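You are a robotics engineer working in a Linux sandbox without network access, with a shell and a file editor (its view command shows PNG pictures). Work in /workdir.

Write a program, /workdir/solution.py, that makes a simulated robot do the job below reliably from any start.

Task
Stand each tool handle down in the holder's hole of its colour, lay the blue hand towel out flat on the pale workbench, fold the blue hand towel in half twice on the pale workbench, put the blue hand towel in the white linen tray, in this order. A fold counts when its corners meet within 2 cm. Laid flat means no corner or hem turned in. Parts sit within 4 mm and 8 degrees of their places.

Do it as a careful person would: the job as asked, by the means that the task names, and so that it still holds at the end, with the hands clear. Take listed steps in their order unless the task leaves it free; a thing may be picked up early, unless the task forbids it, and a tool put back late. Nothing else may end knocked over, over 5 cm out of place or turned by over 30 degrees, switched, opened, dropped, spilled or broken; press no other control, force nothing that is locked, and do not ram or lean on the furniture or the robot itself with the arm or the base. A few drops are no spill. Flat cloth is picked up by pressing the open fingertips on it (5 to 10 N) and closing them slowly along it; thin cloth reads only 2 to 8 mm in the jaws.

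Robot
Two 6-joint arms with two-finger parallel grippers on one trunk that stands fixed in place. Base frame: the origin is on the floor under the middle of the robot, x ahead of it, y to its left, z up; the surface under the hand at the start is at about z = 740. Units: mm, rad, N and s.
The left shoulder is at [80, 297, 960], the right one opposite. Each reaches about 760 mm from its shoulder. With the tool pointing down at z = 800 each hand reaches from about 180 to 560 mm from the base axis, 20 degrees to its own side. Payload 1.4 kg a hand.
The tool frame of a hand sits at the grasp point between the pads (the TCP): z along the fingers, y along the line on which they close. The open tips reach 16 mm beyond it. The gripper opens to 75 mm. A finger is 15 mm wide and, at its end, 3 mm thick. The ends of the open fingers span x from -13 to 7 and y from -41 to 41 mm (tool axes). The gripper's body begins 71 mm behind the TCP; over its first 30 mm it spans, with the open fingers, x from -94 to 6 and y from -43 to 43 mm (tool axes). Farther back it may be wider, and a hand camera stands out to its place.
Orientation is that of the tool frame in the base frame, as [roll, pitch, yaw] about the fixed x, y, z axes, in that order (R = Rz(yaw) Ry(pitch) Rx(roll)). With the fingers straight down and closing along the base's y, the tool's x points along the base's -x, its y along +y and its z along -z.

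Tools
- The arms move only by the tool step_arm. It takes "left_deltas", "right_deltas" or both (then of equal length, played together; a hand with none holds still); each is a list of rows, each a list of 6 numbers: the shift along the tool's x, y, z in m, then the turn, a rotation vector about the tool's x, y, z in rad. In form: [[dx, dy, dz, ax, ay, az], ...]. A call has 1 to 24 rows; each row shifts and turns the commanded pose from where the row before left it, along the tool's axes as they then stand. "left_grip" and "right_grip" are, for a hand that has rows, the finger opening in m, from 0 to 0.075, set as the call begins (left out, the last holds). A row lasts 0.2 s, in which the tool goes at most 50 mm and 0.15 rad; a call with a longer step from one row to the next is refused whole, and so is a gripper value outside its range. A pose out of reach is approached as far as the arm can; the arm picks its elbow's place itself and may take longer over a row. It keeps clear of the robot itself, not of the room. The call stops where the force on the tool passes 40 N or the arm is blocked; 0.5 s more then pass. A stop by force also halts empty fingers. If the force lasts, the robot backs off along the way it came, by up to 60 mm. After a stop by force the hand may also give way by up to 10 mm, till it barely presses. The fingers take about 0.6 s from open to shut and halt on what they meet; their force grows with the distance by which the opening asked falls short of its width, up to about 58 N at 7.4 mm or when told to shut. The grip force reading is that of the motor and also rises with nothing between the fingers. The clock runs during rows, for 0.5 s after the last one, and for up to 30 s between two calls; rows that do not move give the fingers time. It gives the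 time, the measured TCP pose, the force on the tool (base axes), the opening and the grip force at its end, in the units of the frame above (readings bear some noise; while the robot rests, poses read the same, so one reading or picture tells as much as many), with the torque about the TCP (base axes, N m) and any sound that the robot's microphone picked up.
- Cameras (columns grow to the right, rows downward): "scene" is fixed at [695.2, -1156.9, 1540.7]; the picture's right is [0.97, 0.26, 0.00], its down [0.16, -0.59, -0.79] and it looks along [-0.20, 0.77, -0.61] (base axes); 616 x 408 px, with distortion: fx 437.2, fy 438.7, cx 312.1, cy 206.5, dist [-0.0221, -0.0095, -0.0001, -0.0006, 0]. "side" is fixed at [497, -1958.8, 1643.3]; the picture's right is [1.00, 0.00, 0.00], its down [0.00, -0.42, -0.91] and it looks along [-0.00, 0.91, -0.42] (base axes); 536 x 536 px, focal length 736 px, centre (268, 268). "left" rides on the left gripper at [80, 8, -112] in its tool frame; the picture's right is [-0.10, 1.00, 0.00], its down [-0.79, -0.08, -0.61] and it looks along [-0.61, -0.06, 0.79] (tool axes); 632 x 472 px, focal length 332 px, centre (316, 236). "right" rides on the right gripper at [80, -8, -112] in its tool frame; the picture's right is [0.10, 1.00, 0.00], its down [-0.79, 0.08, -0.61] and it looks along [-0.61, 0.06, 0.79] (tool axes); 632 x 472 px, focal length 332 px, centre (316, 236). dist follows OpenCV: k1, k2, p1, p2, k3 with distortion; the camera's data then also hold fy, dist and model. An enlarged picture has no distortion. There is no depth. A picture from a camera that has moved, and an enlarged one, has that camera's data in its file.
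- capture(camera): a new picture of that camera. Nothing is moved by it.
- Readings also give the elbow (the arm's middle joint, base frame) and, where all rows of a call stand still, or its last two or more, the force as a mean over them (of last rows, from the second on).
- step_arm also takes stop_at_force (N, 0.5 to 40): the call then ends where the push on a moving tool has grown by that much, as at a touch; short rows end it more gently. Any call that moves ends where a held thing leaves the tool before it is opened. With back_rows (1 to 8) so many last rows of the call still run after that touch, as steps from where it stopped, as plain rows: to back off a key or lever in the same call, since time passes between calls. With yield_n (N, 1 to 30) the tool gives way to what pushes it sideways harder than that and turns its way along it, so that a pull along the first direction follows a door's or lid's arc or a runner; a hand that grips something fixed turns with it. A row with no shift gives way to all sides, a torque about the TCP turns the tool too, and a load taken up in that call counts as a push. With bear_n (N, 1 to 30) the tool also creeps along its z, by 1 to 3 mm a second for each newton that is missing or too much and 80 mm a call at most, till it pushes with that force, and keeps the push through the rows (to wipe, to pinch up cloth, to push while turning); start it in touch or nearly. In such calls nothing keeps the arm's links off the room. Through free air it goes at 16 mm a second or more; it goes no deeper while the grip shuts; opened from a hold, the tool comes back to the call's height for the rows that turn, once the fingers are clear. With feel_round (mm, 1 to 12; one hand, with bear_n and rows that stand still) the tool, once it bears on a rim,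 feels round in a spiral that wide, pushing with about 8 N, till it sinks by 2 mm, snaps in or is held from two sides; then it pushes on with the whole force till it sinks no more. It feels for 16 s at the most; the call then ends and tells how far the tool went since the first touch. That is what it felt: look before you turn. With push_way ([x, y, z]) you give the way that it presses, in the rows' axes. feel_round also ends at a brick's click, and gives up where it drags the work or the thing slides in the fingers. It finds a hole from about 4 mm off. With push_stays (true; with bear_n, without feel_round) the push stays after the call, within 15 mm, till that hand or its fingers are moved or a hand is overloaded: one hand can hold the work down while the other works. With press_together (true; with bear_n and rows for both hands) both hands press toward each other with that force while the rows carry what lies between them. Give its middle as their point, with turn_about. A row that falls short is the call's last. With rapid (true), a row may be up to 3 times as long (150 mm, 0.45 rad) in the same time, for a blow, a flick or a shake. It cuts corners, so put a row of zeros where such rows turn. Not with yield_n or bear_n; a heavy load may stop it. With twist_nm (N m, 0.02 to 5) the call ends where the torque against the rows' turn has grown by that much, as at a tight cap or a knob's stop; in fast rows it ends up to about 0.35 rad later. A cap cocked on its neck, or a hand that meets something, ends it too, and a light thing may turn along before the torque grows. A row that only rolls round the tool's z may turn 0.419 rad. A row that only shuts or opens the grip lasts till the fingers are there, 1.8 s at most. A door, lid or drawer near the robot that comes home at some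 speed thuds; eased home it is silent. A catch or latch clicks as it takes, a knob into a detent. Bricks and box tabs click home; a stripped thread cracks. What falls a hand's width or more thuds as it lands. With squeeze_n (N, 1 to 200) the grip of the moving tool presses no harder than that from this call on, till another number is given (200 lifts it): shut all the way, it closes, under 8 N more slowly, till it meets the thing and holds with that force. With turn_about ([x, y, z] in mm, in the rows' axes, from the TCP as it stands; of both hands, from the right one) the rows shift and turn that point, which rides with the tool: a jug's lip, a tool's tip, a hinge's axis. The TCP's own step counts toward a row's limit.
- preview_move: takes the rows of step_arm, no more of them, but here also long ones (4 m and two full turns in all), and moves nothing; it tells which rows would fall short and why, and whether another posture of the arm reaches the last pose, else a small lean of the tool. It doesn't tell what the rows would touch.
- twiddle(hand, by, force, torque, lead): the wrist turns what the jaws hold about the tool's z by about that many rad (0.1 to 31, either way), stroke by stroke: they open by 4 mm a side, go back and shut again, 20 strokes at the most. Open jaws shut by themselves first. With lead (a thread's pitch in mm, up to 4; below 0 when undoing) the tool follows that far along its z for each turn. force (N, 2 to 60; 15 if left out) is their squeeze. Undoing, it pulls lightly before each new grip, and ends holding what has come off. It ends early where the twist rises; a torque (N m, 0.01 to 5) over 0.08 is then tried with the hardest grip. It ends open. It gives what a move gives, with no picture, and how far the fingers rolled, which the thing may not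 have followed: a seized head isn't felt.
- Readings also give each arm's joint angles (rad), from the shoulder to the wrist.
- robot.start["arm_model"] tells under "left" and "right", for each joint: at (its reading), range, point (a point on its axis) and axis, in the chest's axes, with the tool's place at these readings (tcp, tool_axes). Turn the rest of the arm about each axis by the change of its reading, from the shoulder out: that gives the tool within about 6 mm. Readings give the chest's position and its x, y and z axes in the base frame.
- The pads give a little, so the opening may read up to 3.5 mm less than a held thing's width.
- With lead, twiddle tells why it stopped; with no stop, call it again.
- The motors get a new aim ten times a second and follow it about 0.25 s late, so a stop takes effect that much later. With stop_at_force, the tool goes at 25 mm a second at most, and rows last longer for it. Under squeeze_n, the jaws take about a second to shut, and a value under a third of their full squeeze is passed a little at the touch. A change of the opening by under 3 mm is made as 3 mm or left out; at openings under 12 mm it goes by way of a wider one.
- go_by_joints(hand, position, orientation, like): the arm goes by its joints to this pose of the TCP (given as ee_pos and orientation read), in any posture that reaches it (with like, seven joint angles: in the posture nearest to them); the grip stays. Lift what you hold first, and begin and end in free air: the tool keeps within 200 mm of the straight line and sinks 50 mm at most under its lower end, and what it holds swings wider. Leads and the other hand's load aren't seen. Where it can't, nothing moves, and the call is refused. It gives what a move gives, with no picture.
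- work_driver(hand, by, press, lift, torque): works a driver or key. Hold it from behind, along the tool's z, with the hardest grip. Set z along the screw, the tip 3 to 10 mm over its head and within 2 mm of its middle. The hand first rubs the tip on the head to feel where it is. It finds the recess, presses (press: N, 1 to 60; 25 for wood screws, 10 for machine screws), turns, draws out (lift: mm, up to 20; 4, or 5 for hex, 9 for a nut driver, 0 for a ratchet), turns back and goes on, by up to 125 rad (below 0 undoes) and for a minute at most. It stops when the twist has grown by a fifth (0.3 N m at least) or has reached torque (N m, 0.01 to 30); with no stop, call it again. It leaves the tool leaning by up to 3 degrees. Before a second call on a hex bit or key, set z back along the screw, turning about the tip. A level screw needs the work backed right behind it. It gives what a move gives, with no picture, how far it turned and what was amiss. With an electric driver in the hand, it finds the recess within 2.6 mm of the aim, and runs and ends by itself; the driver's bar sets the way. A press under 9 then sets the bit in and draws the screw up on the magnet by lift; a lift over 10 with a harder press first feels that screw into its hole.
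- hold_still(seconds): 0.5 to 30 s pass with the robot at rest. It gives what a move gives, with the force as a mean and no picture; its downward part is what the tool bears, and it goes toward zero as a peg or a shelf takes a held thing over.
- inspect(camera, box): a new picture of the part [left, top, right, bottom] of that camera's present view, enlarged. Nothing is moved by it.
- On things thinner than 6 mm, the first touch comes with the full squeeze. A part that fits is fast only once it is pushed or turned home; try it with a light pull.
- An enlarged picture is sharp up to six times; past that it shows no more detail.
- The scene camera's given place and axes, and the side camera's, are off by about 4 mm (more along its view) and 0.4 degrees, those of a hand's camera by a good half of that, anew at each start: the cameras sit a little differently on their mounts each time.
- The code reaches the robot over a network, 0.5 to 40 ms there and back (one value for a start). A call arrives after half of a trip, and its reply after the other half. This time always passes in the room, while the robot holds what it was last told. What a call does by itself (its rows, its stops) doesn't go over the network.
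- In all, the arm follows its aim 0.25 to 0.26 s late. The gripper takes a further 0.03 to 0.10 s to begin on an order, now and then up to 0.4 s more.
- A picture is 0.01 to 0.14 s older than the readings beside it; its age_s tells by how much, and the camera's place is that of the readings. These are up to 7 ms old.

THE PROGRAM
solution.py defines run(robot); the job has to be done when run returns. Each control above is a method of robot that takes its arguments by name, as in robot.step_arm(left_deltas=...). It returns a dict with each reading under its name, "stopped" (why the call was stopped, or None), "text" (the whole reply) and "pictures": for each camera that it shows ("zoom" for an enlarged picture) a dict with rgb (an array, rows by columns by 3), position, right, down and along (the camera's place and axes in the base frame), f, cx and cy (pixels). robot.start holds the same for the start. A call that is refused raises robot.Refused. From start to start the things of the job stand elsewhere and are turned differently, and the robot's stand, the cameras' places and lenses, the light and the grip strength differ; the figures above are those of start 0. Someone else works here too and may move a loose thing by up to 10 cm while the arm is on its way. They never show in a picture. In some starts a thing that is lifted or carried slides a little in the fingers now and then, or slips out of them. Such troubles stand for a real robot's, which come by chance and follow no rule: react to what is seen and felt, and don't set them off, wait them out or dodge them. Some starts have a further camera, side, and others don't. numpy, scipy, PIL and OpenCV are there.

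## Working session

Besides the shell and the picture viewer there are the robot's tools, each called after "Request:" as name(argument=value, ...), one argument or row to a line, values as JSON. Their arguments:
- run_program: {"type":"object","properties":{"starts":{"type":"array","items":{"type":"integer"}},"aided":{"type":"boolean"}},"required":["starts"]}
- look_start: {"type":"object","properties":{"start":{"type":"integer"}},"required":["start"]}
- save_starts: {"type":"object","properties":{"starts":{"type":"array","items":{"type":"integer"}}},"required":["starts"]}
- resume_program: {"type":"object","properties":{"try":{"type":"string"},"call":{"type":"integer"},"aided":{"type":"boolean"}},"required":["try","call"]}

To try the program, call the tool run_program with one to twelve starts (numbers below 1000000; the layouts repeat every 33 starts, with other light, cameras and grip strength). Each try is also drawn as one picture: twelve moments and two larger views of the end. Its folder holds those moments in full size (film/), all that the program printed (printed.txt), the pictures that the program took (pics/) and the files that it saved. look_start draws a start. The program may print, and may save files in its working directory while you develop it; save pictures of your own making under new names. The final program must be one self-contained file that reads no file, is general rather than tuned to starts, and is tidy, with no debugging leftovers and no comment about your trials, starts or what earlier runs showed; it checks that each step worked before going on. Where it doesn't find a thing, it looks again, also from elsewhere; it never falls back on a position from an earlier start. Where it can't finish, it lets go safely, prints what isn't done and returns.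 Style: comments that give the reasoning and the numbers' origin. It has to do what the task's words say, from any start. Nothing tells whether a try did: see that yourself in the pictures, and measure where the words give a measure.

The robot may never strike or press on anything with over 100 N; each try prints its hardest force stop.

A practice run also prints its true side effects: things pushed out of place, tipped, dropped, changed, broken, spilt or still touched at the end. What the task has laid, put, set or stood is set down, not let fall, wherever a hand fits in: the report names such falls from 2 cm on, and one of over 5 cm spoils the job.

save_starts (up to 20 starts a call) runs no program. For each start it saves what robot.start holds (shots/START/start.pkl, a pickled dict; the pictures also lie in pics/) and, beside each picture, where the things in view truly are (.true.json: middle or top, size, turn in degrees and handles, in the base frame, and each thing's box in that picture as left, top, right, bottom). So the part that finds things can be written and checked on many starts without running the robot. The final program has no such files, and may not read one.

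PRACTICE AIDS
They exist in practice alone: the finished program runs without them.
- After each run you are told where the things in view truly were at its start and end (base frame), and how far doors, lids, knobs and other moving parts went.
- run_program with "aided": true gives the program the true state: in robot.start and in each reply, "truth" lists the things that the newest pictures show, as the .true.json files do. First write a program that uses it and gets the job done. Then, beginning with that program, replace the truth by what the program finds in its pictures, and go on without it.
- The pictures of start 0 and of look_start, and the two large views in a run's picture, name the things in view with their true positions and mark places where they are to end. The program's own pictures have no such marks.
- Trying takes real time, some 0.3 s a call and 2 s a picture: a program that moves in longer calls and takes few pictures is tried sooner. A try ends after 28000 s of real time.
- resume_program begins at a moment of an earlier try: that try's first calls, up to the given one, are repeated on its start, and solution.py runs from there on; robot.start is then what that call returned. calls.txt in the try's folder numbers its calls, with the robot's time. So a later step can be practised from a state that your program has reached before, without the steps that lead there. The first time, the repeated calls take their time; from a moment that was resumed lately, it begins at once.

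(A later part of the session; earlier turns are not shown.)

View /tmp/m.png

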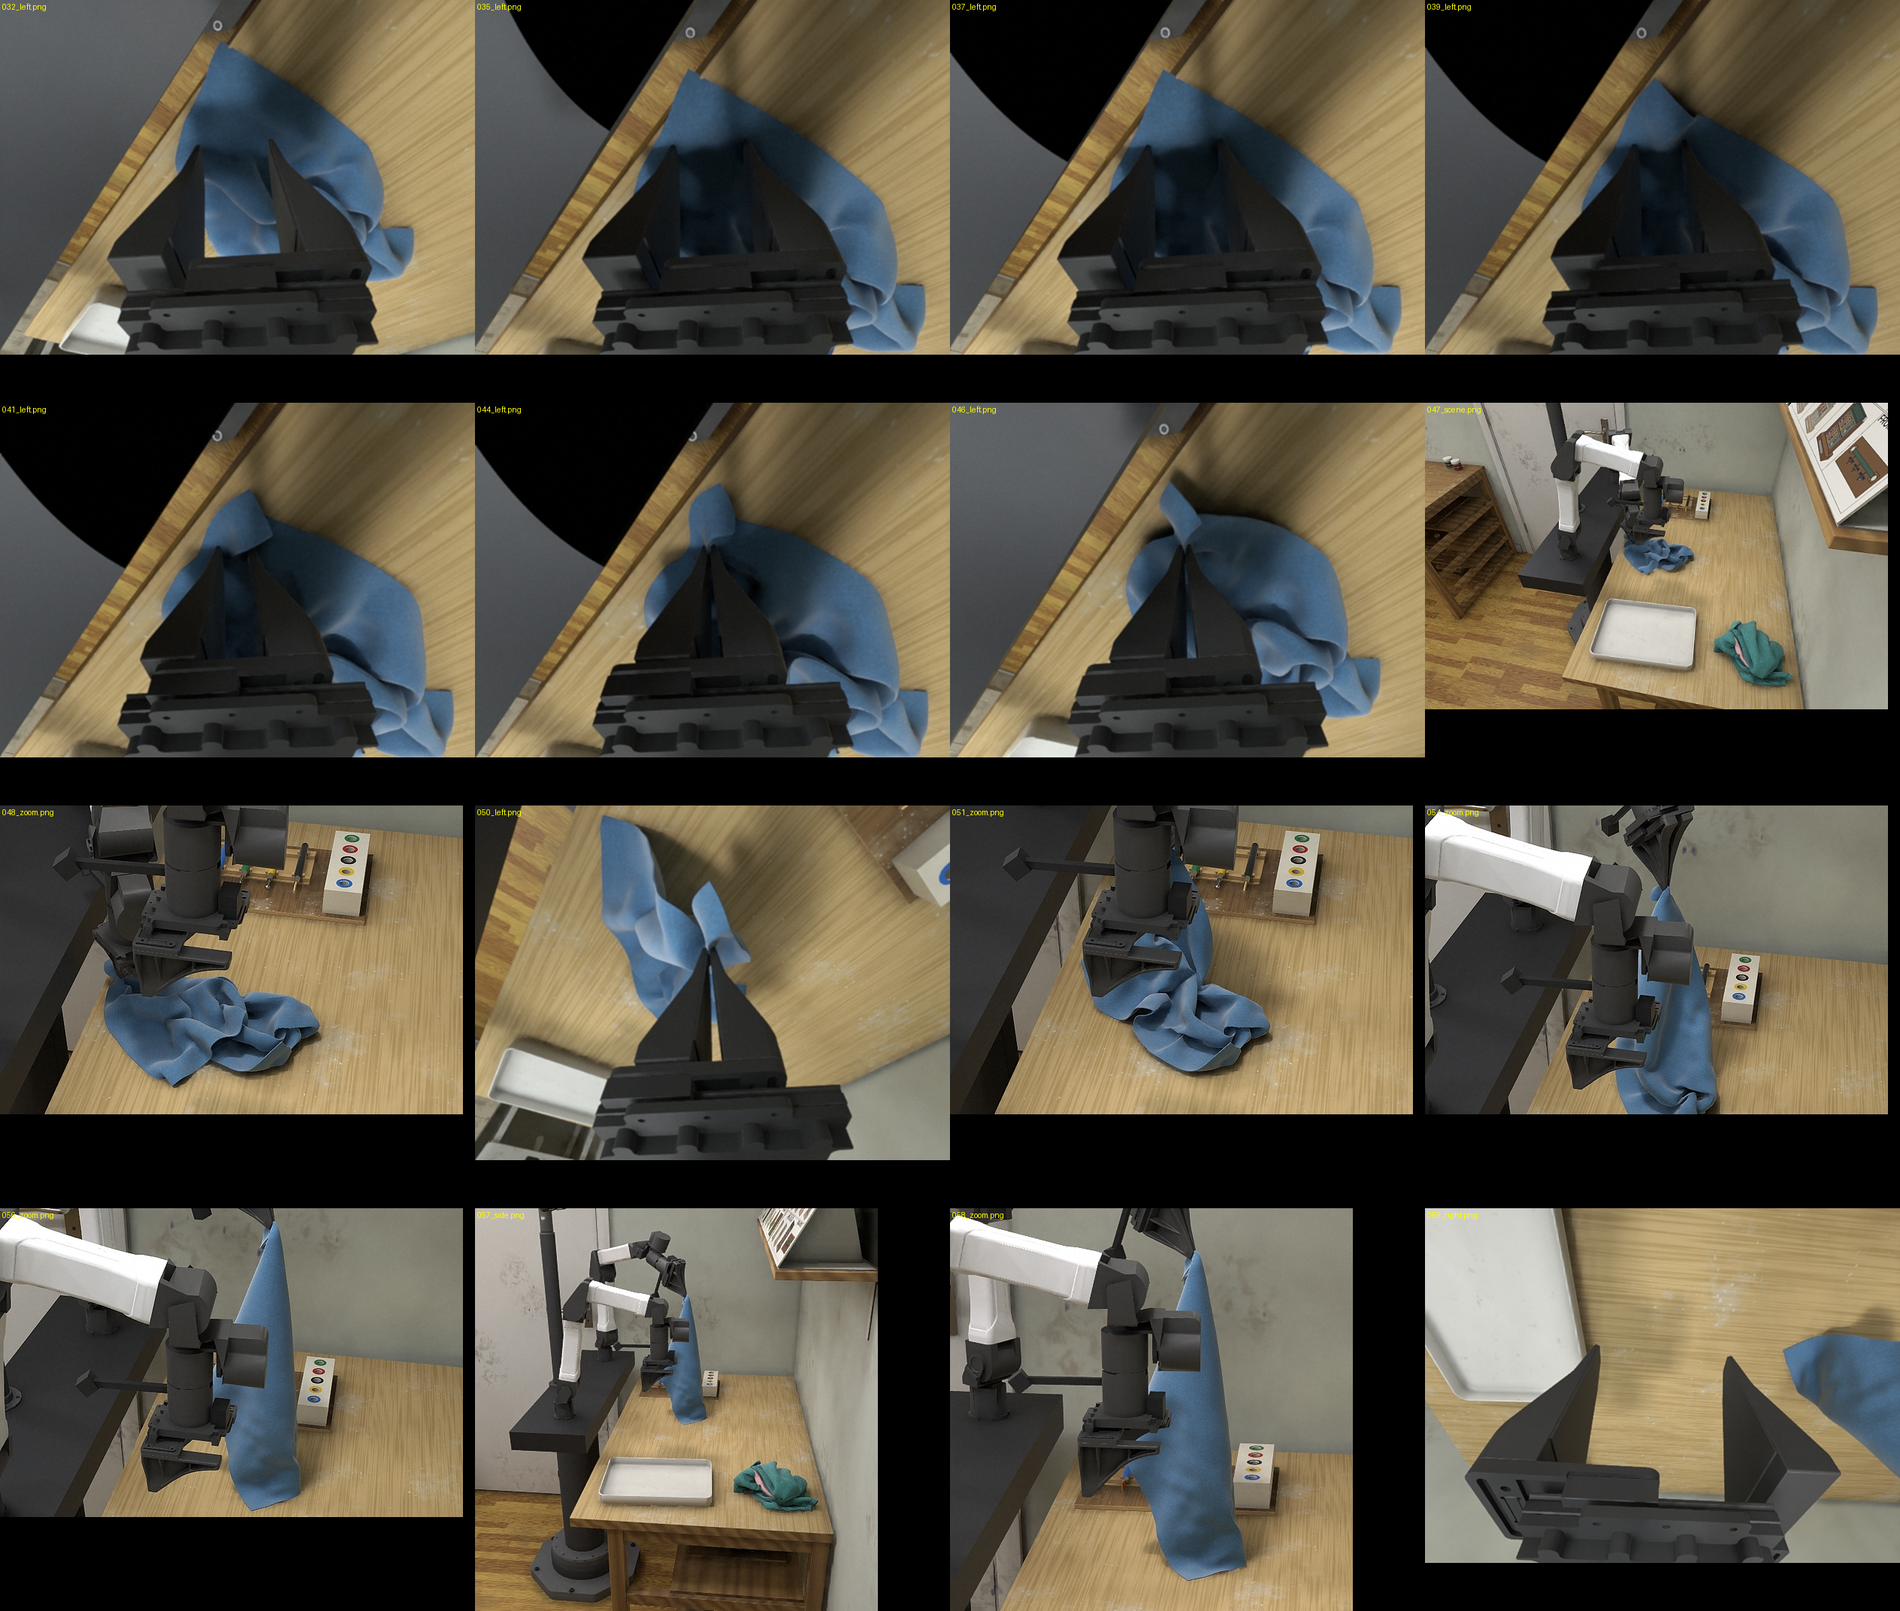

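```bash
cd /workdir; ls; ls src exp runs; wc -l src/* exp/*; cat src/00_head.py src/10_arm.py
```

```text
__pycache__
build.sh
exp
mont.py
pics
runs
shots
solution.py
src
start0
exp:
ba.py
ba2.py
ba3.py
ba4.py
ba5.py
base.py
cal1.py
cal2.py
dev.py
fk.py
fr.py
lib.py
t1.py
tips.py

runs:
003_start0
004_start0
004_start1
004_start2
005_start0
005_start5
006_start1

src:
00_head.py
10_arm.py
20_view.py
30_rig.py
40_calib.py
   75 src/00_head.py
  137 src/10_arm.py
   84 src/20_view.py
   89 src/30_rig.py
  140 src/40_calib.py
   27 exp/ba.py
   50 exp/ba2.py
   55 exp/ba3.py
   34 exp/ba4.py
   37 exp/ba5.py
   41 exp/base.py
   19 exp/cal1.py
   12 exp/cal2.py
   37 exp/dev.py
   32 exp/fk.py
   19 exp/fr.py
    9 exp/lib.py
   18 exp/t1.py
   19 exp/tips.py
  934 total
"""Stand five clay tools in their holder, then spread, fold twice and put away a hand towel.

Units are mm, rad and N in the robot's base frame.  A pose is a pair (point, rotation matrix).
"""
import itertools

import cv2
import numpy as np
from scipy import ndimage, optimize

HANDS = ("left", "right")
BENCH = 740.0       # height of the bench top; the calibration pins the frame to it
TIP = 16.0          # the fingertips reach this far beyond the TCP
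UP = np.array([0.0, 0.0, 1.0])


class Failed(Exception):
    """A step could not be done."""


class OutOfReach(Failed):
    """No posture of the arm gives the pose."""


# ---------------------------------------------------------------- geometry

def vec(*parts):
    return np.hstack(parts).astype(float)


def norm(v):
    return float(np.linalg.norm(v))


def unit(v):
    return np.asarray(v, float) / max(norm(v), 1e-9)


def turn(rotvec):
    return cv2.Rodrigues(np.asarray(rotvec, float))[0]


def rotvec(rotation):
    axis = 0.5 * vec(rotation[2, 1] - rotation[1, 2], rotation[0, 2] - rotation[2, 0], rotation[1, 0] - rotation[0, 1])
    sine, cosine = norm(axis), 0.5 * (np.trace(rotation) - 1)
    if sine < 1e-4 and cosine < 0:
        return cv2.Rodrigues(np.ascontiguousarray(rotation))[0].ravel()
    return unit(axis) * np.arctan2(sine, cosine)


def heading(v):
    """Direction of a vector in plan, in degrees from the base's x axis."""
    return float(np.degrees(np.arctan2(v[1], v[0])))


def toward(degrees):
    return vec(np.cos(np.radians(degrees)), np.sin(np.radians(degrees)))


def wrap(degrees):
    return (degrees + 180.0) % 360.0 - 180.0


def facing(yaw, lean=0.0):
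    """Fingers down, the hand's camera looking toward `yaw`, the fingers leaning that way by `lean` (degrees)."""
    return turn([0, 0, np.radians(yaw)]) @ turn([0, -np.radians(lean), 0]) @ np.diag([-1.0, 1.0, -1.0])


def between(a, b, share):
    return a[0] + share * (b[0] - a[0]), a[1] @ turn(share * rotvec(a[1].T @ b[1]))


def raised(pose, height):
    return pose[0] + height * UP, pose[1]


# ---------------------------------------------------------------- the arms

class Arm:
    """Kinematics of one arm: as its motors read (nominal), and as it truly stands."""

    JOINTS = [0, 1, 3, 4, 5, 6]     # the third of the seven listed joints is a dummy
    # Measured on this arm: how far each motor trails its command (friction), how far the link trails
    # the motor (gear play), and how far it bends per N m of its own weight.
    FRICTION = np.array([5.0, 12.0, 12.0, 7.0, 6.0, 6.0]) * 1e-3
    PLAY = np.radians([0.15, 0.06, 0.02, 0.08, 0.06, 0.10])
    FLEX = np.radians([0.0, 0.04, 0.10, 0.50, 0.85, 0.50])
    MASSES = np.array([1.2, 1.0, 0.45, 0.4, 0.7])       # kg, upper arm to gripper
    # Spread of the errors that differ at each start: joint zeros, the base's shift and tilt,
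    # the camera's shift and turn on its mount.
    SPREAD = vec(np.radians([0.3, 0.4, 0.4, 3.0, 3.0, 3.0]), [12.0] * 3, np.radians([0.4, 0.6]),
                 [2.5] * 3, np.radians([0.25] * 3))

    def __init__(self, hand, start):
        model = start["arm_model"][hand]
        self.hand = hand
        self.side = 1.0 if hand == "left" else -1.0
        self.zero = np.array(model["at"])[self.JOINTS]
        self.limits = np.array(model["range"])[self.JOINTS]
        self.axes = np.array([unit(model["axis"][j]) for j in self.JOINTS])
        self.points = np.array(model["point"])[self.JOINTS] + start["chest position"]
        self.home = vec(model["tcp"]) + start["chest position"], turn(rotvec(np.array(model["tool_axes"]).T))
        self.errors = np.zeros(len(self.SPREAD))
        self.read(start)
        self.command = self.q.copy()        # the joint angles that the motors are told, as far as known
        picture = start["pictures"][hand]
        point, rotation = self.chain(self.q)[:2]
        self.mount = rotation.T @ (picture["position"] - point), turn(rotvec(rotation.T @ camera_axes(picture)))

    def chain(self, q):
        """TCP point and rotation, and each joint's point and axis, for these angles."""
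        rotation, shift = np.eye(3), np.zeros(3)
        points, axes = np.empty((6, 3)), np.empty((6, 3))
        for j in range(6):
            points[j], axes[j] = rotation @ self.points[j] + shift, rotation @ self.axes[j]
            rotation = rotation @ turn(self.axes[j] * (q[j] - self.zero[j]))
            shift = points[j] - rotation @ self.points[j]
        return rotation @ self.home[0] + shift, rotation @ self.home[1], points, axes

    def bend(self, q):
        tcp, _, points, axes = self.chain(q)
        centres = np.array([(points[1] + points[2]) / 2, (points[2] + points[3]) / 2, (points[3] + points[4]) / 2,
                            points[5], 0.6 * points[5] + 0.4 * tcp])
        torque = np.zeros(6)
        for j in range(1, 6):
            lever = self.MASSES[j - 1:] @ (centres[j - 1:] - points[j])
            torque[j] = 9.81e-3 * (lever[0] * axes[j, 1] - lever[1] * axes[j, 0])
        return self.FLEX * torque

    def links(self):
        """Link angles as they stand now, but for the unknown joint zeros."""
        return self.q + self.bend(self.q) - self.PLAY * np.clip((self.command - self.q) / self.FRICTION, -1, 1)

    def true_pose(self, links, errors=None):
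        errors = self.errors if errors is None else errors
        point, rotation = self.chain(links + errors[:6])[:2]
        tilt = turn(vec(errors[9:11], 0))
        return tilt @ (point - self.points[0]) + self.points[0] + errors[6:9], tilt @ rotation

    def true_mount(self, errors=None):
        errors = self.errors if errors is None else errors
        return self.mount[0] + errors[11:14], turn(errors[14:17]) @ self.mount[1]

    def camera_pose(self, pose, errors=None):
        offset, axes = self.true_mount(errors)
        return pose[0] + pose[1] @ offset, pose[1] @ axes

    @property
    def pose(self):
        return self.true_pose(self.links())

    def invert(self, pose, q):
        """Newton's method on the nominal chain, from the posture q."""
        q = q.copy()
        for _ in range(25):
            point, rotation, points, axes = self.chain(q)
            miss = vec(pose[0] - point, 200 * rotvec(pose[1] @ rotation.T))
            if norm(miss) < 0.02:
                return q
            jacobian = np.vstack([np.cross(axes, point - points).T, 200 * axes.T])
            step = np.linalg.solve(jacobian.T @ jacobian + 4 * np.eye(6), jacobian.T @ miss)
            q += step * min(1.0, 0.5 / np.abs(step).max())
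        raise OutOfReach(f"the {self.hand} hand can't reach {np.round(pose[0])}")

    def solve(self, pose, seed=None, margin=0.03):
        """Motor angles that truly put the TCP at the pose."""
        tilt = turn(vec(self.errors[9:11], 0))
        nominal = tilt.T @ (pose[0] - self.points[0] - self.errors[6:9]) + self.points[0], tilt.T @ pose[1]
        q = self.invert(nominal, self.q if seed is None else seed) - self.errors[:6]
        q -= self.bend(q)
        # The elbow is straight at 0.24 rad; near there the hand can no longer be steered.
        if q[2] < 0.45 or np.any(q < self.limits[:, 0] + margin) or np.any(q > self.limits[:, 1] - margin):
            raise OutOfReach(f"the {self.hand} hand can't reach {np.round(pose[0])}")
        return q

    def reaches(self, *poses):
        q = vec(0.4, 0.4, 1.6, 1.0, 1.57, 0.2)      # a middling posture
        try:
            for pose in poses:
                q = self.solve(pose, q, margin=0.07)
        except OutOfReach:
            return False
        return True

    def read(self, reply):
        """Take up a reply's readings.  The pose is given more finely than the angles, so they come from it."""
        roll, pitch, yaw = reply[f"{self.hand}_orientation"]
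        pose = vec(reply[f"{self.hand}_ee_pos"]), turn([0, 0, yaw]) @ turn([0, pitch, 0]) @ turn([roll, 0, 0])
        self.q = np.array(reply[f"{self.hand}_joint angles"])[self.JOINTS]
        try:
            self.q = self.invert(pose, self.q)
        except OutOfReach:
            pass
        self.opening = reply[f"{self.hand}_opening"]
        self.force = vec(reply.get(f"{self.hand}_mean force", reply[f"{self.hand}_force"]))

    def commands(self, poses):
        """Motor commands along the poses, each joint led by its friction and play the way that it moves."""
        q, lead, out = self.q, self.command - self.q, []
        for pose in poses:
            ahead = self.solve(pose, q)
            moves = np.abs(ahead - q) > self.PLAY + 0.0008
            lead = np.where(moves, (self.FRICTION + self.PLAY) * np.sign(ahead - q), lead)
            q = np.where(moves, ahead, q)
            out.append(q + lead)
        return out

    def row(self, a, b):
        """The row of step_arm that takes the command from the angles a to b."""
        (p, r), (p2, r2) = self.chain(a)[:2], self.chain(b)[:2]
        return vec(r.T @ (p2 - p) / 1000, rotvec(r.T @ r2))
```

```bash
cd /workdir; cat src/20_view.py src/30_rig.py
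```

```text
# ---------------------------------------------------------------- pictures

def camera_axes(picture):
    return np.array([picture["right"], picture["down"], picture["along"]]).T


class View:
    """A picture without distortion, and the true pose of its camera."""

    def __init__(self, picture, pose, hidden=None):
        self.rgb = np.ascontiguousarray(picture["rgb"][..., :3])
        self.f = picture["f"]
        self.centre = vec(picture["cx"], picture["cy"]) - 0.5      # pixel centres lie at whole numbers here
        self.position, self.axes = pose
        self.hidden = np.zeros(self.rgb.shape[:2], bool) if hidden is None else hidden

    def project(self, points):
        local = (np.asarray(points, float) - self.position) @ self.axes
        return self.f * local[..., :2] / np.maximum(local[..., 2:], 1e-3) + self.centre

    def rays(self, pixels):
        flat = (np.asarray(pixels, float) - self.centre) / self.f
        return np.concatenate([flat, np.ones(flat.shape[:-1] + (1,))], -1) @ self.axes.T

    def at_height(self, pixels, z):
        rays = self.rays(pixels)
        return self.position + rays * (z - self.position[2]) / np.minimum(rays[..., 2:], -1e-3)

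    def plan(self, grid, z=BENCH, image=None):
        """The picture as if it lay in the level plane z, on the grid; and which cells it shows."""
        to_camera = self.axes.T @ np.column_stack([[0, grid.step, 0], [grid.step, 0, 0], vec(grid.low, z) - self.position])
        mapping = np.array([[self.f, 0, self.centre[0]], [0, self.f, self.centre[1]], [0, 0, 1]]) @ to_camera
        size = grid.shape[::-1]
        plan = cv2.warpPerspective(self.rgb if image is None else image, mapping, size,
                                   flags=cv2.INTER_LINEAR | cv2.WARP_INVERSE_MAP, borderMode=cv2.BORDER_REPLICATE)
        shown = np.pad(~self.hidden[2:-2, 2:-2], 2).astype(np.uint8)
        seen = cv2.warpPerspective(shown, mapping, size, flags=cv2.INTER_NEAREST | cv2.WARP_INVERSE_MAP) > 0
        depth = to_camera[2, 0] * np.arange(size[0]) + to_camera[2, 1] * np.arange(size[1])[:, None] + to_camera[2, 2]
        return plan, seen & (depth > 1)


class Grid:
    """Cells on a level plane; rows run along x, columns along y."""

    def __init__(self, low, high, step):
        self.low, self.step = vec(low)[:2], step
        self.shape = tuple(int(n) for n in np.ceil((vec(high)[:2] - self.low) / step))

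    def place(self, pixels):
        """From (column, row) to (x, y)."""
        return self.low + self.step * np.asarray(pixels, float)[..., ::-1]

    def pixel(self, places):
        return ((np.asarray(places, float)[..., :2] - self.low) / self.step)[..., ::-1]

    def places(self):
        return self.low + self.step * np.moveaxis(np.indices(self.shape), 0, -1)


def disc(radius):
    return cv2.getStructuringElement(cv2.MORPH_ELLIPSE, (2 * int(radius) + 1,) * 2)


def grown(mask, radius):
    return cv2.dilate(mask.astype(np.uint8), disc(radius)) > 0


def shrunk(mask, radius):
    return cv2.erode(mask.astype(np.uint8), disc(radius)) > 0


def patches(mask, least=1):
    """The connected parts of a mask with at least so many cells, largest first."""
    count, labels, stats, _ = cv2.connectedComponentsWithStats(mask.astype(np.uint8))
    order = sorted(range(1, count), key=lambda k: -stats[k, cv2.CC_STAT_AREA])
    return [labels == k for k in order if stats[k, cv2.CC_STAT_AREA] >= least]


def outline(mask):
    """The longest outer contour, as (column, row)."""
    contours = cv2.findContours(mask.astype(np.uint8), cv2.RETR_EXTERNAL, cv2.CHAIN_APPROX_NONE)[0]
    return max(contours, key=len)[:, 0].astype(float)


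# ---------------------------------------------------------------- moving and looking

class Rig:
    """The robot, driven in true coordinates."""

    ROW = 0.2       # seconds

    def __init__(self, robot):
        self.robot = robot
        self.arms = {hand: Arm(hand, robot.start) for hand in HANDS}
        self.gripper = {hand: None for hand in HANDS}       # the pixels that the open gripper covers

    def call(self, name, **arguments):
        try:
            reply = getattr(self.robot, name)(**arguments)
        except self.robot.Refused as refusal:
            raise Failed(f"{name} was refused: {refusal}") from refusal
        if "clock" in reply:
            for arm in self.arms.values():
                arm.read(reply)
        return reply

    def pose(self, hand):
        return self.arms[hand].pose

    def follow(self, paths, grips=None, pressing=False, **options):
        """Play equally long lists of poses, a row each.  Returns why the robot stopped short, or None."""
        tracks = {hand: [self.arms[hand].command] + self.arms[hand].commands(path) for hand, path in paths.items()}
        steps = []
        for k in range(1, len(next(iter(tracks.values())))):
            rows = [self.arms[hand].row(track[k - 1], track[k]) for hand, track in tracks.items()]
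            parts = int(np.ceil(max([1] + [max(norm(row[:3]) / 0.047, norm(row[3:]) / 0.14) for row in rows])))
            steps += [{hand: track[k - 1] + (track[k] - track[k - 1]) * (i + 1) / parts for hand, track in tracks.items()}
                      for i in range(parts)]
        options.update({f"{hand}_grip": width / 1000 for hand, width in (grips or {}).items()})
        size = int(np.ceil(len(steps) / np.ceil(len(steps) / 24)))
        for first in range(0, len(steps), size):
            for hand in paths:
                arm = self.arms[hand]
                angles = [arm.command] + [step[hand] for step in steps[first:first + size]]
                options[f"{hand}_deltas"] = [arm.row(a, b).tolist() for a, b in itertools.pairwise(angles)]
                arm.command = angles[-1]
            reply = self.call("step_arm", **options)
            trouble = reply["stopped"] or ("out of reach" if "out of reach" in reply["text"] else None)
            if trouble or not pressing:
                for hand in paths:
                    self.resync(hand)
            if trouble:
                return trouble
        return None

    def resync(self, hand):
        """In free air a motor rests within its friction of the command, so any more is error in the record."""
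        arm = self.arms[hand]
        arm.command = arm.q + np.clip(arm.command - arm.q, -1.25 * arm.FRICTION, 1.25 * arm.FRICTION)

    def move(self, targets, speed=190.0, spin=0.55, **options):
        """Go straight through each hand's poses, all hands in step; speed in mm/s, spin in rad/s."""
        targets = {hand: [self.pose(hand)] + (way if isinstance(way, list) else [way]) for hand, way in targets.items()}
        paths = {hand: [] for hand in targets}
        for k in range(1, max(map(len, targets.values()))):
            legs = {hand: (way[min(k - 1, len(way) - 1)], way[min(k, len(way) - 1)]) for hand, way in targets.items()}
            seconds = max(max(norm(b[0] - a[0]) / speed, norm(rotvec(a[1].T @ b[1])) / spin) for a, b in legs.values())
            count = max(1, int(np.ceil(seconds / self.ROW)))
            for hand, (a, b) in legs.items():
                paths[hand] += [between(a, b, (i + 1) / count) for i in range(count)]
        return self.follow(paths, **options)

    def settle(self, targets, within=1.5):
        """Take out what friction left over; returns the largest distance that remains."""
        for attempt in range(5):
            misses = {hand: norm(self.pose(hand)[0] - pose[0]) for hand, pose in targets.items()}
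            astray = {hand: [targets[hand]] for hand, miss in misses.items() if miss > within}
            if not astray or attempt == 4:
                return max(misses.values())
            self.follow(astray)

    def still(self, hands, rows, grips=None, **options):
        """Rows that leave the command where it is."""
        options.update({f"{hand}_deltas": [[0.0] * 6] * rows for hand in hands})
        options.update({f"{hand}_grip": width / 1000 for hand, width in (grips or {}).items()})
        return self.call("step_arm", **options)

    def look(self, hand):
        arm = self.arms[hand]
        picture = self.call("capture", camera=hand)["pictures"][hand]
        return View(picture, arm.camera_pose(arm.pose), self.gripper[hand])
```

```bash
cd /workdir; cat src/40_calib.py exp/dev.py exp/t1.py exp/lib.py build.sh mont.py
```

```text
# ---------------------------------------------------------------- calibration

# Where the left hand goes to look at the bench (x, y, z, yaw, lean).  The postures span those of the job
# and stay 100 mm over anything on the bench.  The right hand takes them mirrored and half a round later,
# so that the hands are never both near the middle.
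SURVEY = [(330, 300, 900, -85, -20), (440, 280, 920, -10, 30), (330, 250, 1000, 0, 0), (400, 220, 900, 60, 0),
          (330, 130, 960, 20, 0), (440, 70, 910, -20, 20), (290, 60, 910, -50, 0), (420, 150, 920, -70, 5)]
FINGERTIPS = np.array([[4.8, -39.7, TIP], [4.8, 39.7, TIP]])      # the open tips' corners that the camera sees


def woody(rgb):
    """Pale wood under any of the lights: clearly more red than blue, and not as red as paint."""
    red, green, blue = np.moveaxis(rgb.astype(np.float32) + 1, -1, 0)
    return (red > 1.25 * blue) & (green > 1.12 * blue) & (green > 0.7 * red) & (red > 60)


def gripper_outline(pictures):
    """The gripper is what stays dark or grey while the room passes behind it.  Returns its mask and its two tips."""
    stack = np.array([picture["rgb"][..., :3] for picture in pictures])
    bright = np.percentile(stack.max(axis=3), 70, axis=0)
    level = (np.median(bright[-60:, 250:380]) + np.median(bright[:150])) / 2
    colourless = np.ptp(stack, axis=3).max(axis=0) < 30        # facets that catch the light
    mask = patches(cv2.morphologyEx(((bright < level) | colourless).astype(np.uint8), cv2.MORPH_OPEN, disc(1)))[0]
    middle = int(pictures[0]["cx"])
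    tips = []
    for first, part in ((0, mask[:, :middle]), (middle, mask[:, middle:])):
        rows, columns = np.nonzero(part)
        tips.append((first + columns[rows <= rows.min() + 1].mean(), rows.min()))
    mask[:np.min(tips, axis=0)[1].astype(int) - 2] = False
    holes = ndimage.binary_fill_holes(np.pad(mask, ((0, 1), (0, 0)), constant_values=True))[:-1]
    return grown(holes, 3), np.array(tips)


def bench_features(view):
    """SIFT features of the picture laid onto the bench, where grain looks alike from every side."""
    grid = Grid(view.position[:2] - 400, view.position[:2] + 400, 1.0)
    plan, seen = view.plan(grid)
    seen &= np.linalg.norm(grid.places() - view.position[:2], axis=2) < 1.7 * (view.position[2] - BENCH)
    grey = np.log(cv2.cvtColor(plan, cv2.COLOR_RGB2GRAY).astype(np.float32) + 10)
    weight = seen.astype(np.float32)
    detail = grey - cv2.blur(grey * weight, (21, 21)) / np.maximum(cv2.blur(weight, (21, 21)), 1e-3)
    left, top, width, height = cv2.boundingRect(seen.astype(np.uint8))
    crop = np.s_[top:top + height, left:left + width]
    image = np.clip(128 + 600 * detail * weight, 0, 255).astype(np.uint8)[crop]
    sift = cv2.SIFT_create(0, 3, 0.02, 12)
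    found = {key.pt: key for key in sift.detect(image, shrunk(seen, 4).astype(np.uint8)[crop])}
    keys = sorted(found.values(), key=lambda key: -key.response)[:1500]
    for key in keys:
        key.angle = 0       # the plan's turn is known to a few degrees
    keys, descriptors = sift.compute(image, keys)
    pixels = np.array([key.pt for key in keys]) + (left, top)
    places = grid.place(pixels)
    rays = (np.column_stack([places, np.full(len(places), BENCH)]) - view.position) @ view.axes
    # Only open, pale wood is the bench top itself: the tool board is darker, and its rest is crossed by tools.
    smooth = cv2.medianBlur(plan, 9)
    wood = woody(smooth) & seen
    pale = wood & (smooth[..., 1] > 0.72 * np.percentile(np.r_[smooth[..., 1][wood], 0], 85))
    on_wood = shrunk(pale | ~seen, 18)[tuple(pixels.astype(int).T[::-1])]
    descriptors /= np.linalg.norm(descriptors, axis=1, keepdims=True) + 1e-6
    return places.astype(np.float32), rays / rays[:, 2:], descriptors, on_wood


def match_features(a, b):
    """Index pairs of features that look alike and agree on one warp of the plan."""
    likeness = a[2] @ b[2].T
    for axis in range(2):       # 6 degrees and 25 mm of error shift a feature by less than this
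        likeness[np.abs(a[0][:, axis, None] - b[0][:, axis]) > 80] = 0
    rows, best = np.arange(len(likeness)), likeness.argmax(axis=1)
    first = likeness[rows, best]
    likeness[rows, best] = 0
    clear = (1 - first < 0.65 * (1 - likeness.max(axis=1))) & (first > 0.7)
    pairs = np.column_stack([rows[clear], best[clear]])
    if len(pairs) < 15:
        return pairs[:0]
    agree = cv2.findHomography(a[0][pairs[:, 0]], b[0][pairs[:, 1]], cv2.RANSAC, 5.0)[1]
    pairs = pairs[agree.ravel() > 0] if agree is not None else pairs[:0]
    return pairs[::max(1, len(pairs) // 80)] if len(pairs) >= 12 else pairs[:0]


def fit_errors(arms, shots):
    """Fit both arms' errors to the shots, each (hand, link angles, picture).  Returns the gripper masks."""
    outlines = {hand: gripper_outline([shot[2] for shot in shots if shot[0] == hand]) for hand in HANDS}
    features = [bench_features(View(picture, arms[hand].camera_pose(arms[hand].true_pose(links)), outlines[hand][0]))
                for hand, links, picture in shots]
    matches = []
    for i, j in itertools.combinations(range(len(shots)), 2):
        a, b = match_features(features[i], features[j]).T
        matches.append((np.full(len(a), i), np.full(len(a), j), features[i][1][a], features[j][1][b], features[i][3][a] & features[j][3][b]))
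    first, second, rays_first, rays_second, on_wood = map(np.concatenate, zip(*matches))
    if min(np.bincount(np.r_[first, second], minlength=len(shots))[[s[0] == hand for s in shots]].sum()
           for hand in HANDS) < 300:
        raise Failed("the hand cameras see too little of the bench to calibrate the arms")
    lens = {hand: picture for hand, _, picture in shots}

    def misfits(x):
        errors = dict(zip(HANDS, x.reshape(2, -1) * Arm.SPREAD))
        poses = [arms[hand].camera_pose(arms[hand].true_pose(links, errors[hand]), errors[hand]) for hand, links, _ in shots]
        positions, axes = (np.array(part) for part in zip(*poses))
        slopes, hits = [], []
        for index, rays in ((first, rays_first), (second, rays_second)):
            rays = np.einsum("nij,nj->ni", axes[index], rays)
            slopes.append(rays[:, :2] / rays[:, 2:])
            hits.append(positions[index, :2] + slopes[-1] * (BENCH - positions[index, 2:]))
        # Two sights of one thing meet the bench at the same place, or, if it stands higher, apart along
        # `way` only.  The gaps are scaled to a 300 mm high camera, lest a shrunk world fit best.
        gap = (hits[0] - hits[1]) * 600 / (positions[first, 2:] + positions[second, 2:] - 2 * BENCH)
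        way = (slopes[0] - slopes[1]) / (np.linalg.norm(slopes[0] - slopes[1], axis=1, keepdims=True) + 1e-6)
        seen = np.r_[gap[:, 0] * way[:, 1] - gap[:, 1] * way[:, 0], (gap * way).sum(axis=1)[on_wood]]
        tips = [View(lens[hand], arms[hand].true_mount(errors[hand])).project(FINGERTIPS) - outlines[hand][1]
                for hand in HANDS]
        return seen, np.r_[np.ravel(tips) / 0.7, x]

    x = np.zeros(2 * len(Arm.SPREAD))
    for scale in (30, 15, 8, 4, 2, 1.5, 1, 1, 1, 1):
        seen, priors = misfits(x)
        # Matches of one picture share that picture's error, so about thirty of them count as one.
        weights = np.r_[1 / np.sqrt(30 * (scale ** 2 + seen ** 2)), np.ones(len(priors))]
        now = np.r_[seen, priors]
        jacobian = np.array([np.concatenate(misfits(x + 1e-3 * e)) - now for e in np.eye(len(x))]).T * 1e3
        x -= np.linalg.lstsq(jacobian * weights[:, None], now * weights, rcond=None)[0]
    misfit = float(np.median(np.abs(misfits(x)[0])))
    for hand, errors in zip(HANDS, x.reshape(2, -1)):
        arms[hand].errors = errors * Arm.SPREAD
    return {hand: outlines[hand][0] for hand in HANDS}, misfit


def calibrate(rig):
    """Find this start's errors of joints and cameras from pictures of the bench."""
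    shots = [(hand, rig.arms[hand].links(), rig.robot.start["pictures"][hand]) for hand in HANDS]
    for k in range(len(SURVEY)):
        x, y, z, yaw, lean = SURVEY[k]
        left = vec(x, y, z), facing(yaw, lean)
        x, y, z, yaw, lean = SURVEY[(k + len(SURVEY) // 2) % len(SURVEY)]
        rig.move({"left": left, "right": (vec(x, -y, z), facing(-yaw, lean))}, grips={hand: 75 for hand in HANDS})
        shots += [(hand, rig.arms[hand].links(), rig.call("capture", camera=hand)["pictures"][hand]) for hand in HANDS]
    rig.gripper, misfit = fit_errors(rig.arms, shots)
    print(f"calibrated: pictures agree within {misfit:.2f} mm")
    return shots


import pickle, time, os, copy
np.set_printoptions(precision=1,suppress=True,linewidth=200)
def dump(name,obj): pickle.dump(obj,open(name+'.pkl','wb'))
class Spy:
    """counts calls and keeps the newest truth"""
    def __init__(s,robot,n=0): s._r=robot; s.n=n; s.start=robot.start; s.Refused=robot.Refused; s.truth={}; s.last=robot.start; s._t(robot.start)
    def _t(s,r):
        for t in r.get('truth') or []: s.truth[t['name']]=t
    def __getattr__(s,name):
        def f(**kw):
            s.n+=1; r=getattr(s._r,name)(**kw); s._t(r)
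            if 'clock' in r: s.last=r
            if r.get('stopped') or 'out of reach' in r['text']: print('   !',s.n,r['stopped'],[l for l in r['text'].split('\n') if not l.startswith(('left_','right_','chest','clock')) and 'joints allow' not in l])
            return r
        return f
def extra(r): return [l for l in r['text'].split('\n') if not l.startswith(('left_','right_','chest','clock')) and 'joints allow' not in l]
def checkpoint(rig,name,more=None):
    dump('cp_'+name,(rig.robot.n,{h:dict(a.__dict__) for h,a in rig.arms.items()},rig.gripper,more)); print('CHECKPOINT',name,'call',rig.robot.n,'clock',rig.robot.last['clock'])
def restore(robot,path):
    n,arms,gr,more=pickle.load(open('/workdir/runs/'+path+'.pkl','rb'))
    rig=Rig.__new__(Rig); rig.robot=Spy(robot,n); rig.gripper=gr; rig.arms={}
    for h,d in arms.items(): a=Arm.__new__(Arm); a.__dict__.update(d); rig.arms[h]=a
    rig.more=more
    return rig
def scene(rig,centre=(380,-30,800),half=330,cam='scene'):
    p=SC.get(cam)
    if p is None: p=SC[cam]=rig.call('capture',camera=cam)['pictures'][cam]
    v=View(p,(p['position'],camera_axes(p))); c=v.project(centre); r=half*v.f/norm(vec(centre)-v.position); h,w=v.rgb.shape[:2]
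    box=[max(0,c[0]-r),max(0,c[1]-r*h/w),min(w,c[0]+r),min(h,c[1]+r*h/w)]
    return rig.call('inspect',camera=cam,box=[int(b) for b in box])['pictures']['zoom']
SC={}
def tow(rig,msg=''):
    t=rig.robot.truth.get('blue hand towel',{}); print('  [',rig.robot.n,msg,'] towel',t.get('own_corners'),'open',t.get('lies_open'),'top',t.get('top_z'),{k:v for k,v in t.items() if k not in('name','centre','corners','top_z','own_corners','lies_open','box')})
    return np.array(t.get('own_corners',[]))
def state(rig,h,msg=''):
    a=rig.arms[h]; r=rig.robot.last; print('  [',rig.robot.n,msg,']',h,a.pose[0],'F',a.force,'open',a.opening,r[h+'_grip_force'],'lag',(a.command-a.q)*1000,extra(r))
def run(robot):
    rig=Rig(Spy(robot)); calibrate(rig)
    for h in HANDS: a=rig.arms[h]; print(h,np.degrees(a.errors[:6]),a.errors[6:9],np.degrees(a.errors[9:11]),a.errors[11:14],np.degrees(a.errors[14:]))
    rig.move({'left':(vec(330,280,980),facing(0)),'right':(vec(330,-280,980),facing(0))})
    checkpoint(rig,'cal')
    c=tow(rig)
    h='left'; tgt=c[3][:2]+[35,-25]; R=facing(-45)
    rig.move({h:(vec(tgt,830),R)},grips={h:40}); rig.settle({h:(vec(tgt,830),R)}); rig.look(h)
    rig.move({h:(vec(tgt,762),R)},speed=80); state(rig,h,'low'); rig.look(h)
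    rig.still([h],8,bear_n=7); state(rig,h,'bear'); rig.look(h)
    for w in (28,16,0):
        rig.still([h],4,grips={h:w},bear_n=7); state(rig,h,f'close {w}'); rig.look(h); tow(rig)
    rig.move({h:(vec(tgt,800),R)},speed=60); state(rig,h,'lift'); rig.look(h); scene(rig); tow(rig)
    t=time.time()
    rig.move({h:(vec(330,50,950),R)},speed=100); state(rig,h,'lift'); rig.look(h); scene(rig); tow(rig); print(time.time()-t)
    rig.move({h:(vec(380,50,1100),facing(-40,40))},speed=100); state(rig,h,'lift'); scene(rig,(380,50,950),400); tow(rig)
    rig.move({h:(vec(420,50,1200),facing(-35,65))},speed=100); state(rig,h,'lift'); scene(rig,(380,50,950),400); scene(rig,(380,50,950),300,'side'); rig.look('right'); tow(rig)
    checkpoint(rig,'hang')
import glob,pickle,sys,time
for f in sorted(glob.glob('/workdir/src/*.py')): exec(compile(open(f).read(),f,'exec'))
np.set_printoptions(precision=1,suppress=True,linewidth=200)
def show(ims,cols=3,out='/tmp/m.png'):
    ims=[np.dstack([i]*3) if i.ndim==2 else i for i in ims]; ims=[(i*255 if i.dtype==bool else i).astype(np.uint8) for i in ims]
    h=max(i.shape[0] for i in ims); w=max(i.shape[1] for i in ims); M=np.zeros((h*((len(ims)+cols-1)//cols),w*cols,3),np.uint8)
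    for k,i in enumerate(ims): M[h*(k//cols):h*(k//cols)+i.shape[0],w*(k%cols):w*(k%cols)+i.shape[1]]=i
    if M.shape[1]>1900: M=cv2.resize(M,None,fx=1900/M.shape[1],fy=1900/M.shape[1],interpolation=cv2.INTER_AREA)
    cv2.imwrite(out,M[...,::-1])
#!/bin/bash
# build.sh [exp files...] : library + experiment -> solution.py
cd /workdir
if [ $# -eq 0 ]; then cat src/*.py > solution.py; else cat $(ls src/*.py | grep -v 90_) exp/dev.py "$@" > solution.py; fi
python3 -m py_compile solution.py
#!/usr/bin/env python3
"""mont.py out.png cols file... : montage"""
import sys
from PIL import Image, ImageDraw
out, cols, files = sys.argv[1], int(sys.argv[2]), sys.argv[3:]
ims=[Image.open(f).convert('RGB') for f in files]
w=max(i.width for i in ims); h=max(i.height for i in ims)
rows=(len(ims)+cols-1)//cols
M=Image.new('RGB',(w*cols,h*rows))
for k,(i,f) in enumerate(zip(ims,files)):
    ImageDraw.Draw(i).text((3,3),f.split('/')[-1],fill=(255,255,0))
    M.paste(i,(w*(k%cols),h*(k//cols)))
if M.width>1900: M=M.resize((1900,int(M.height*1900/M.width)),Image.LANCZOS)
M.save(out)
```

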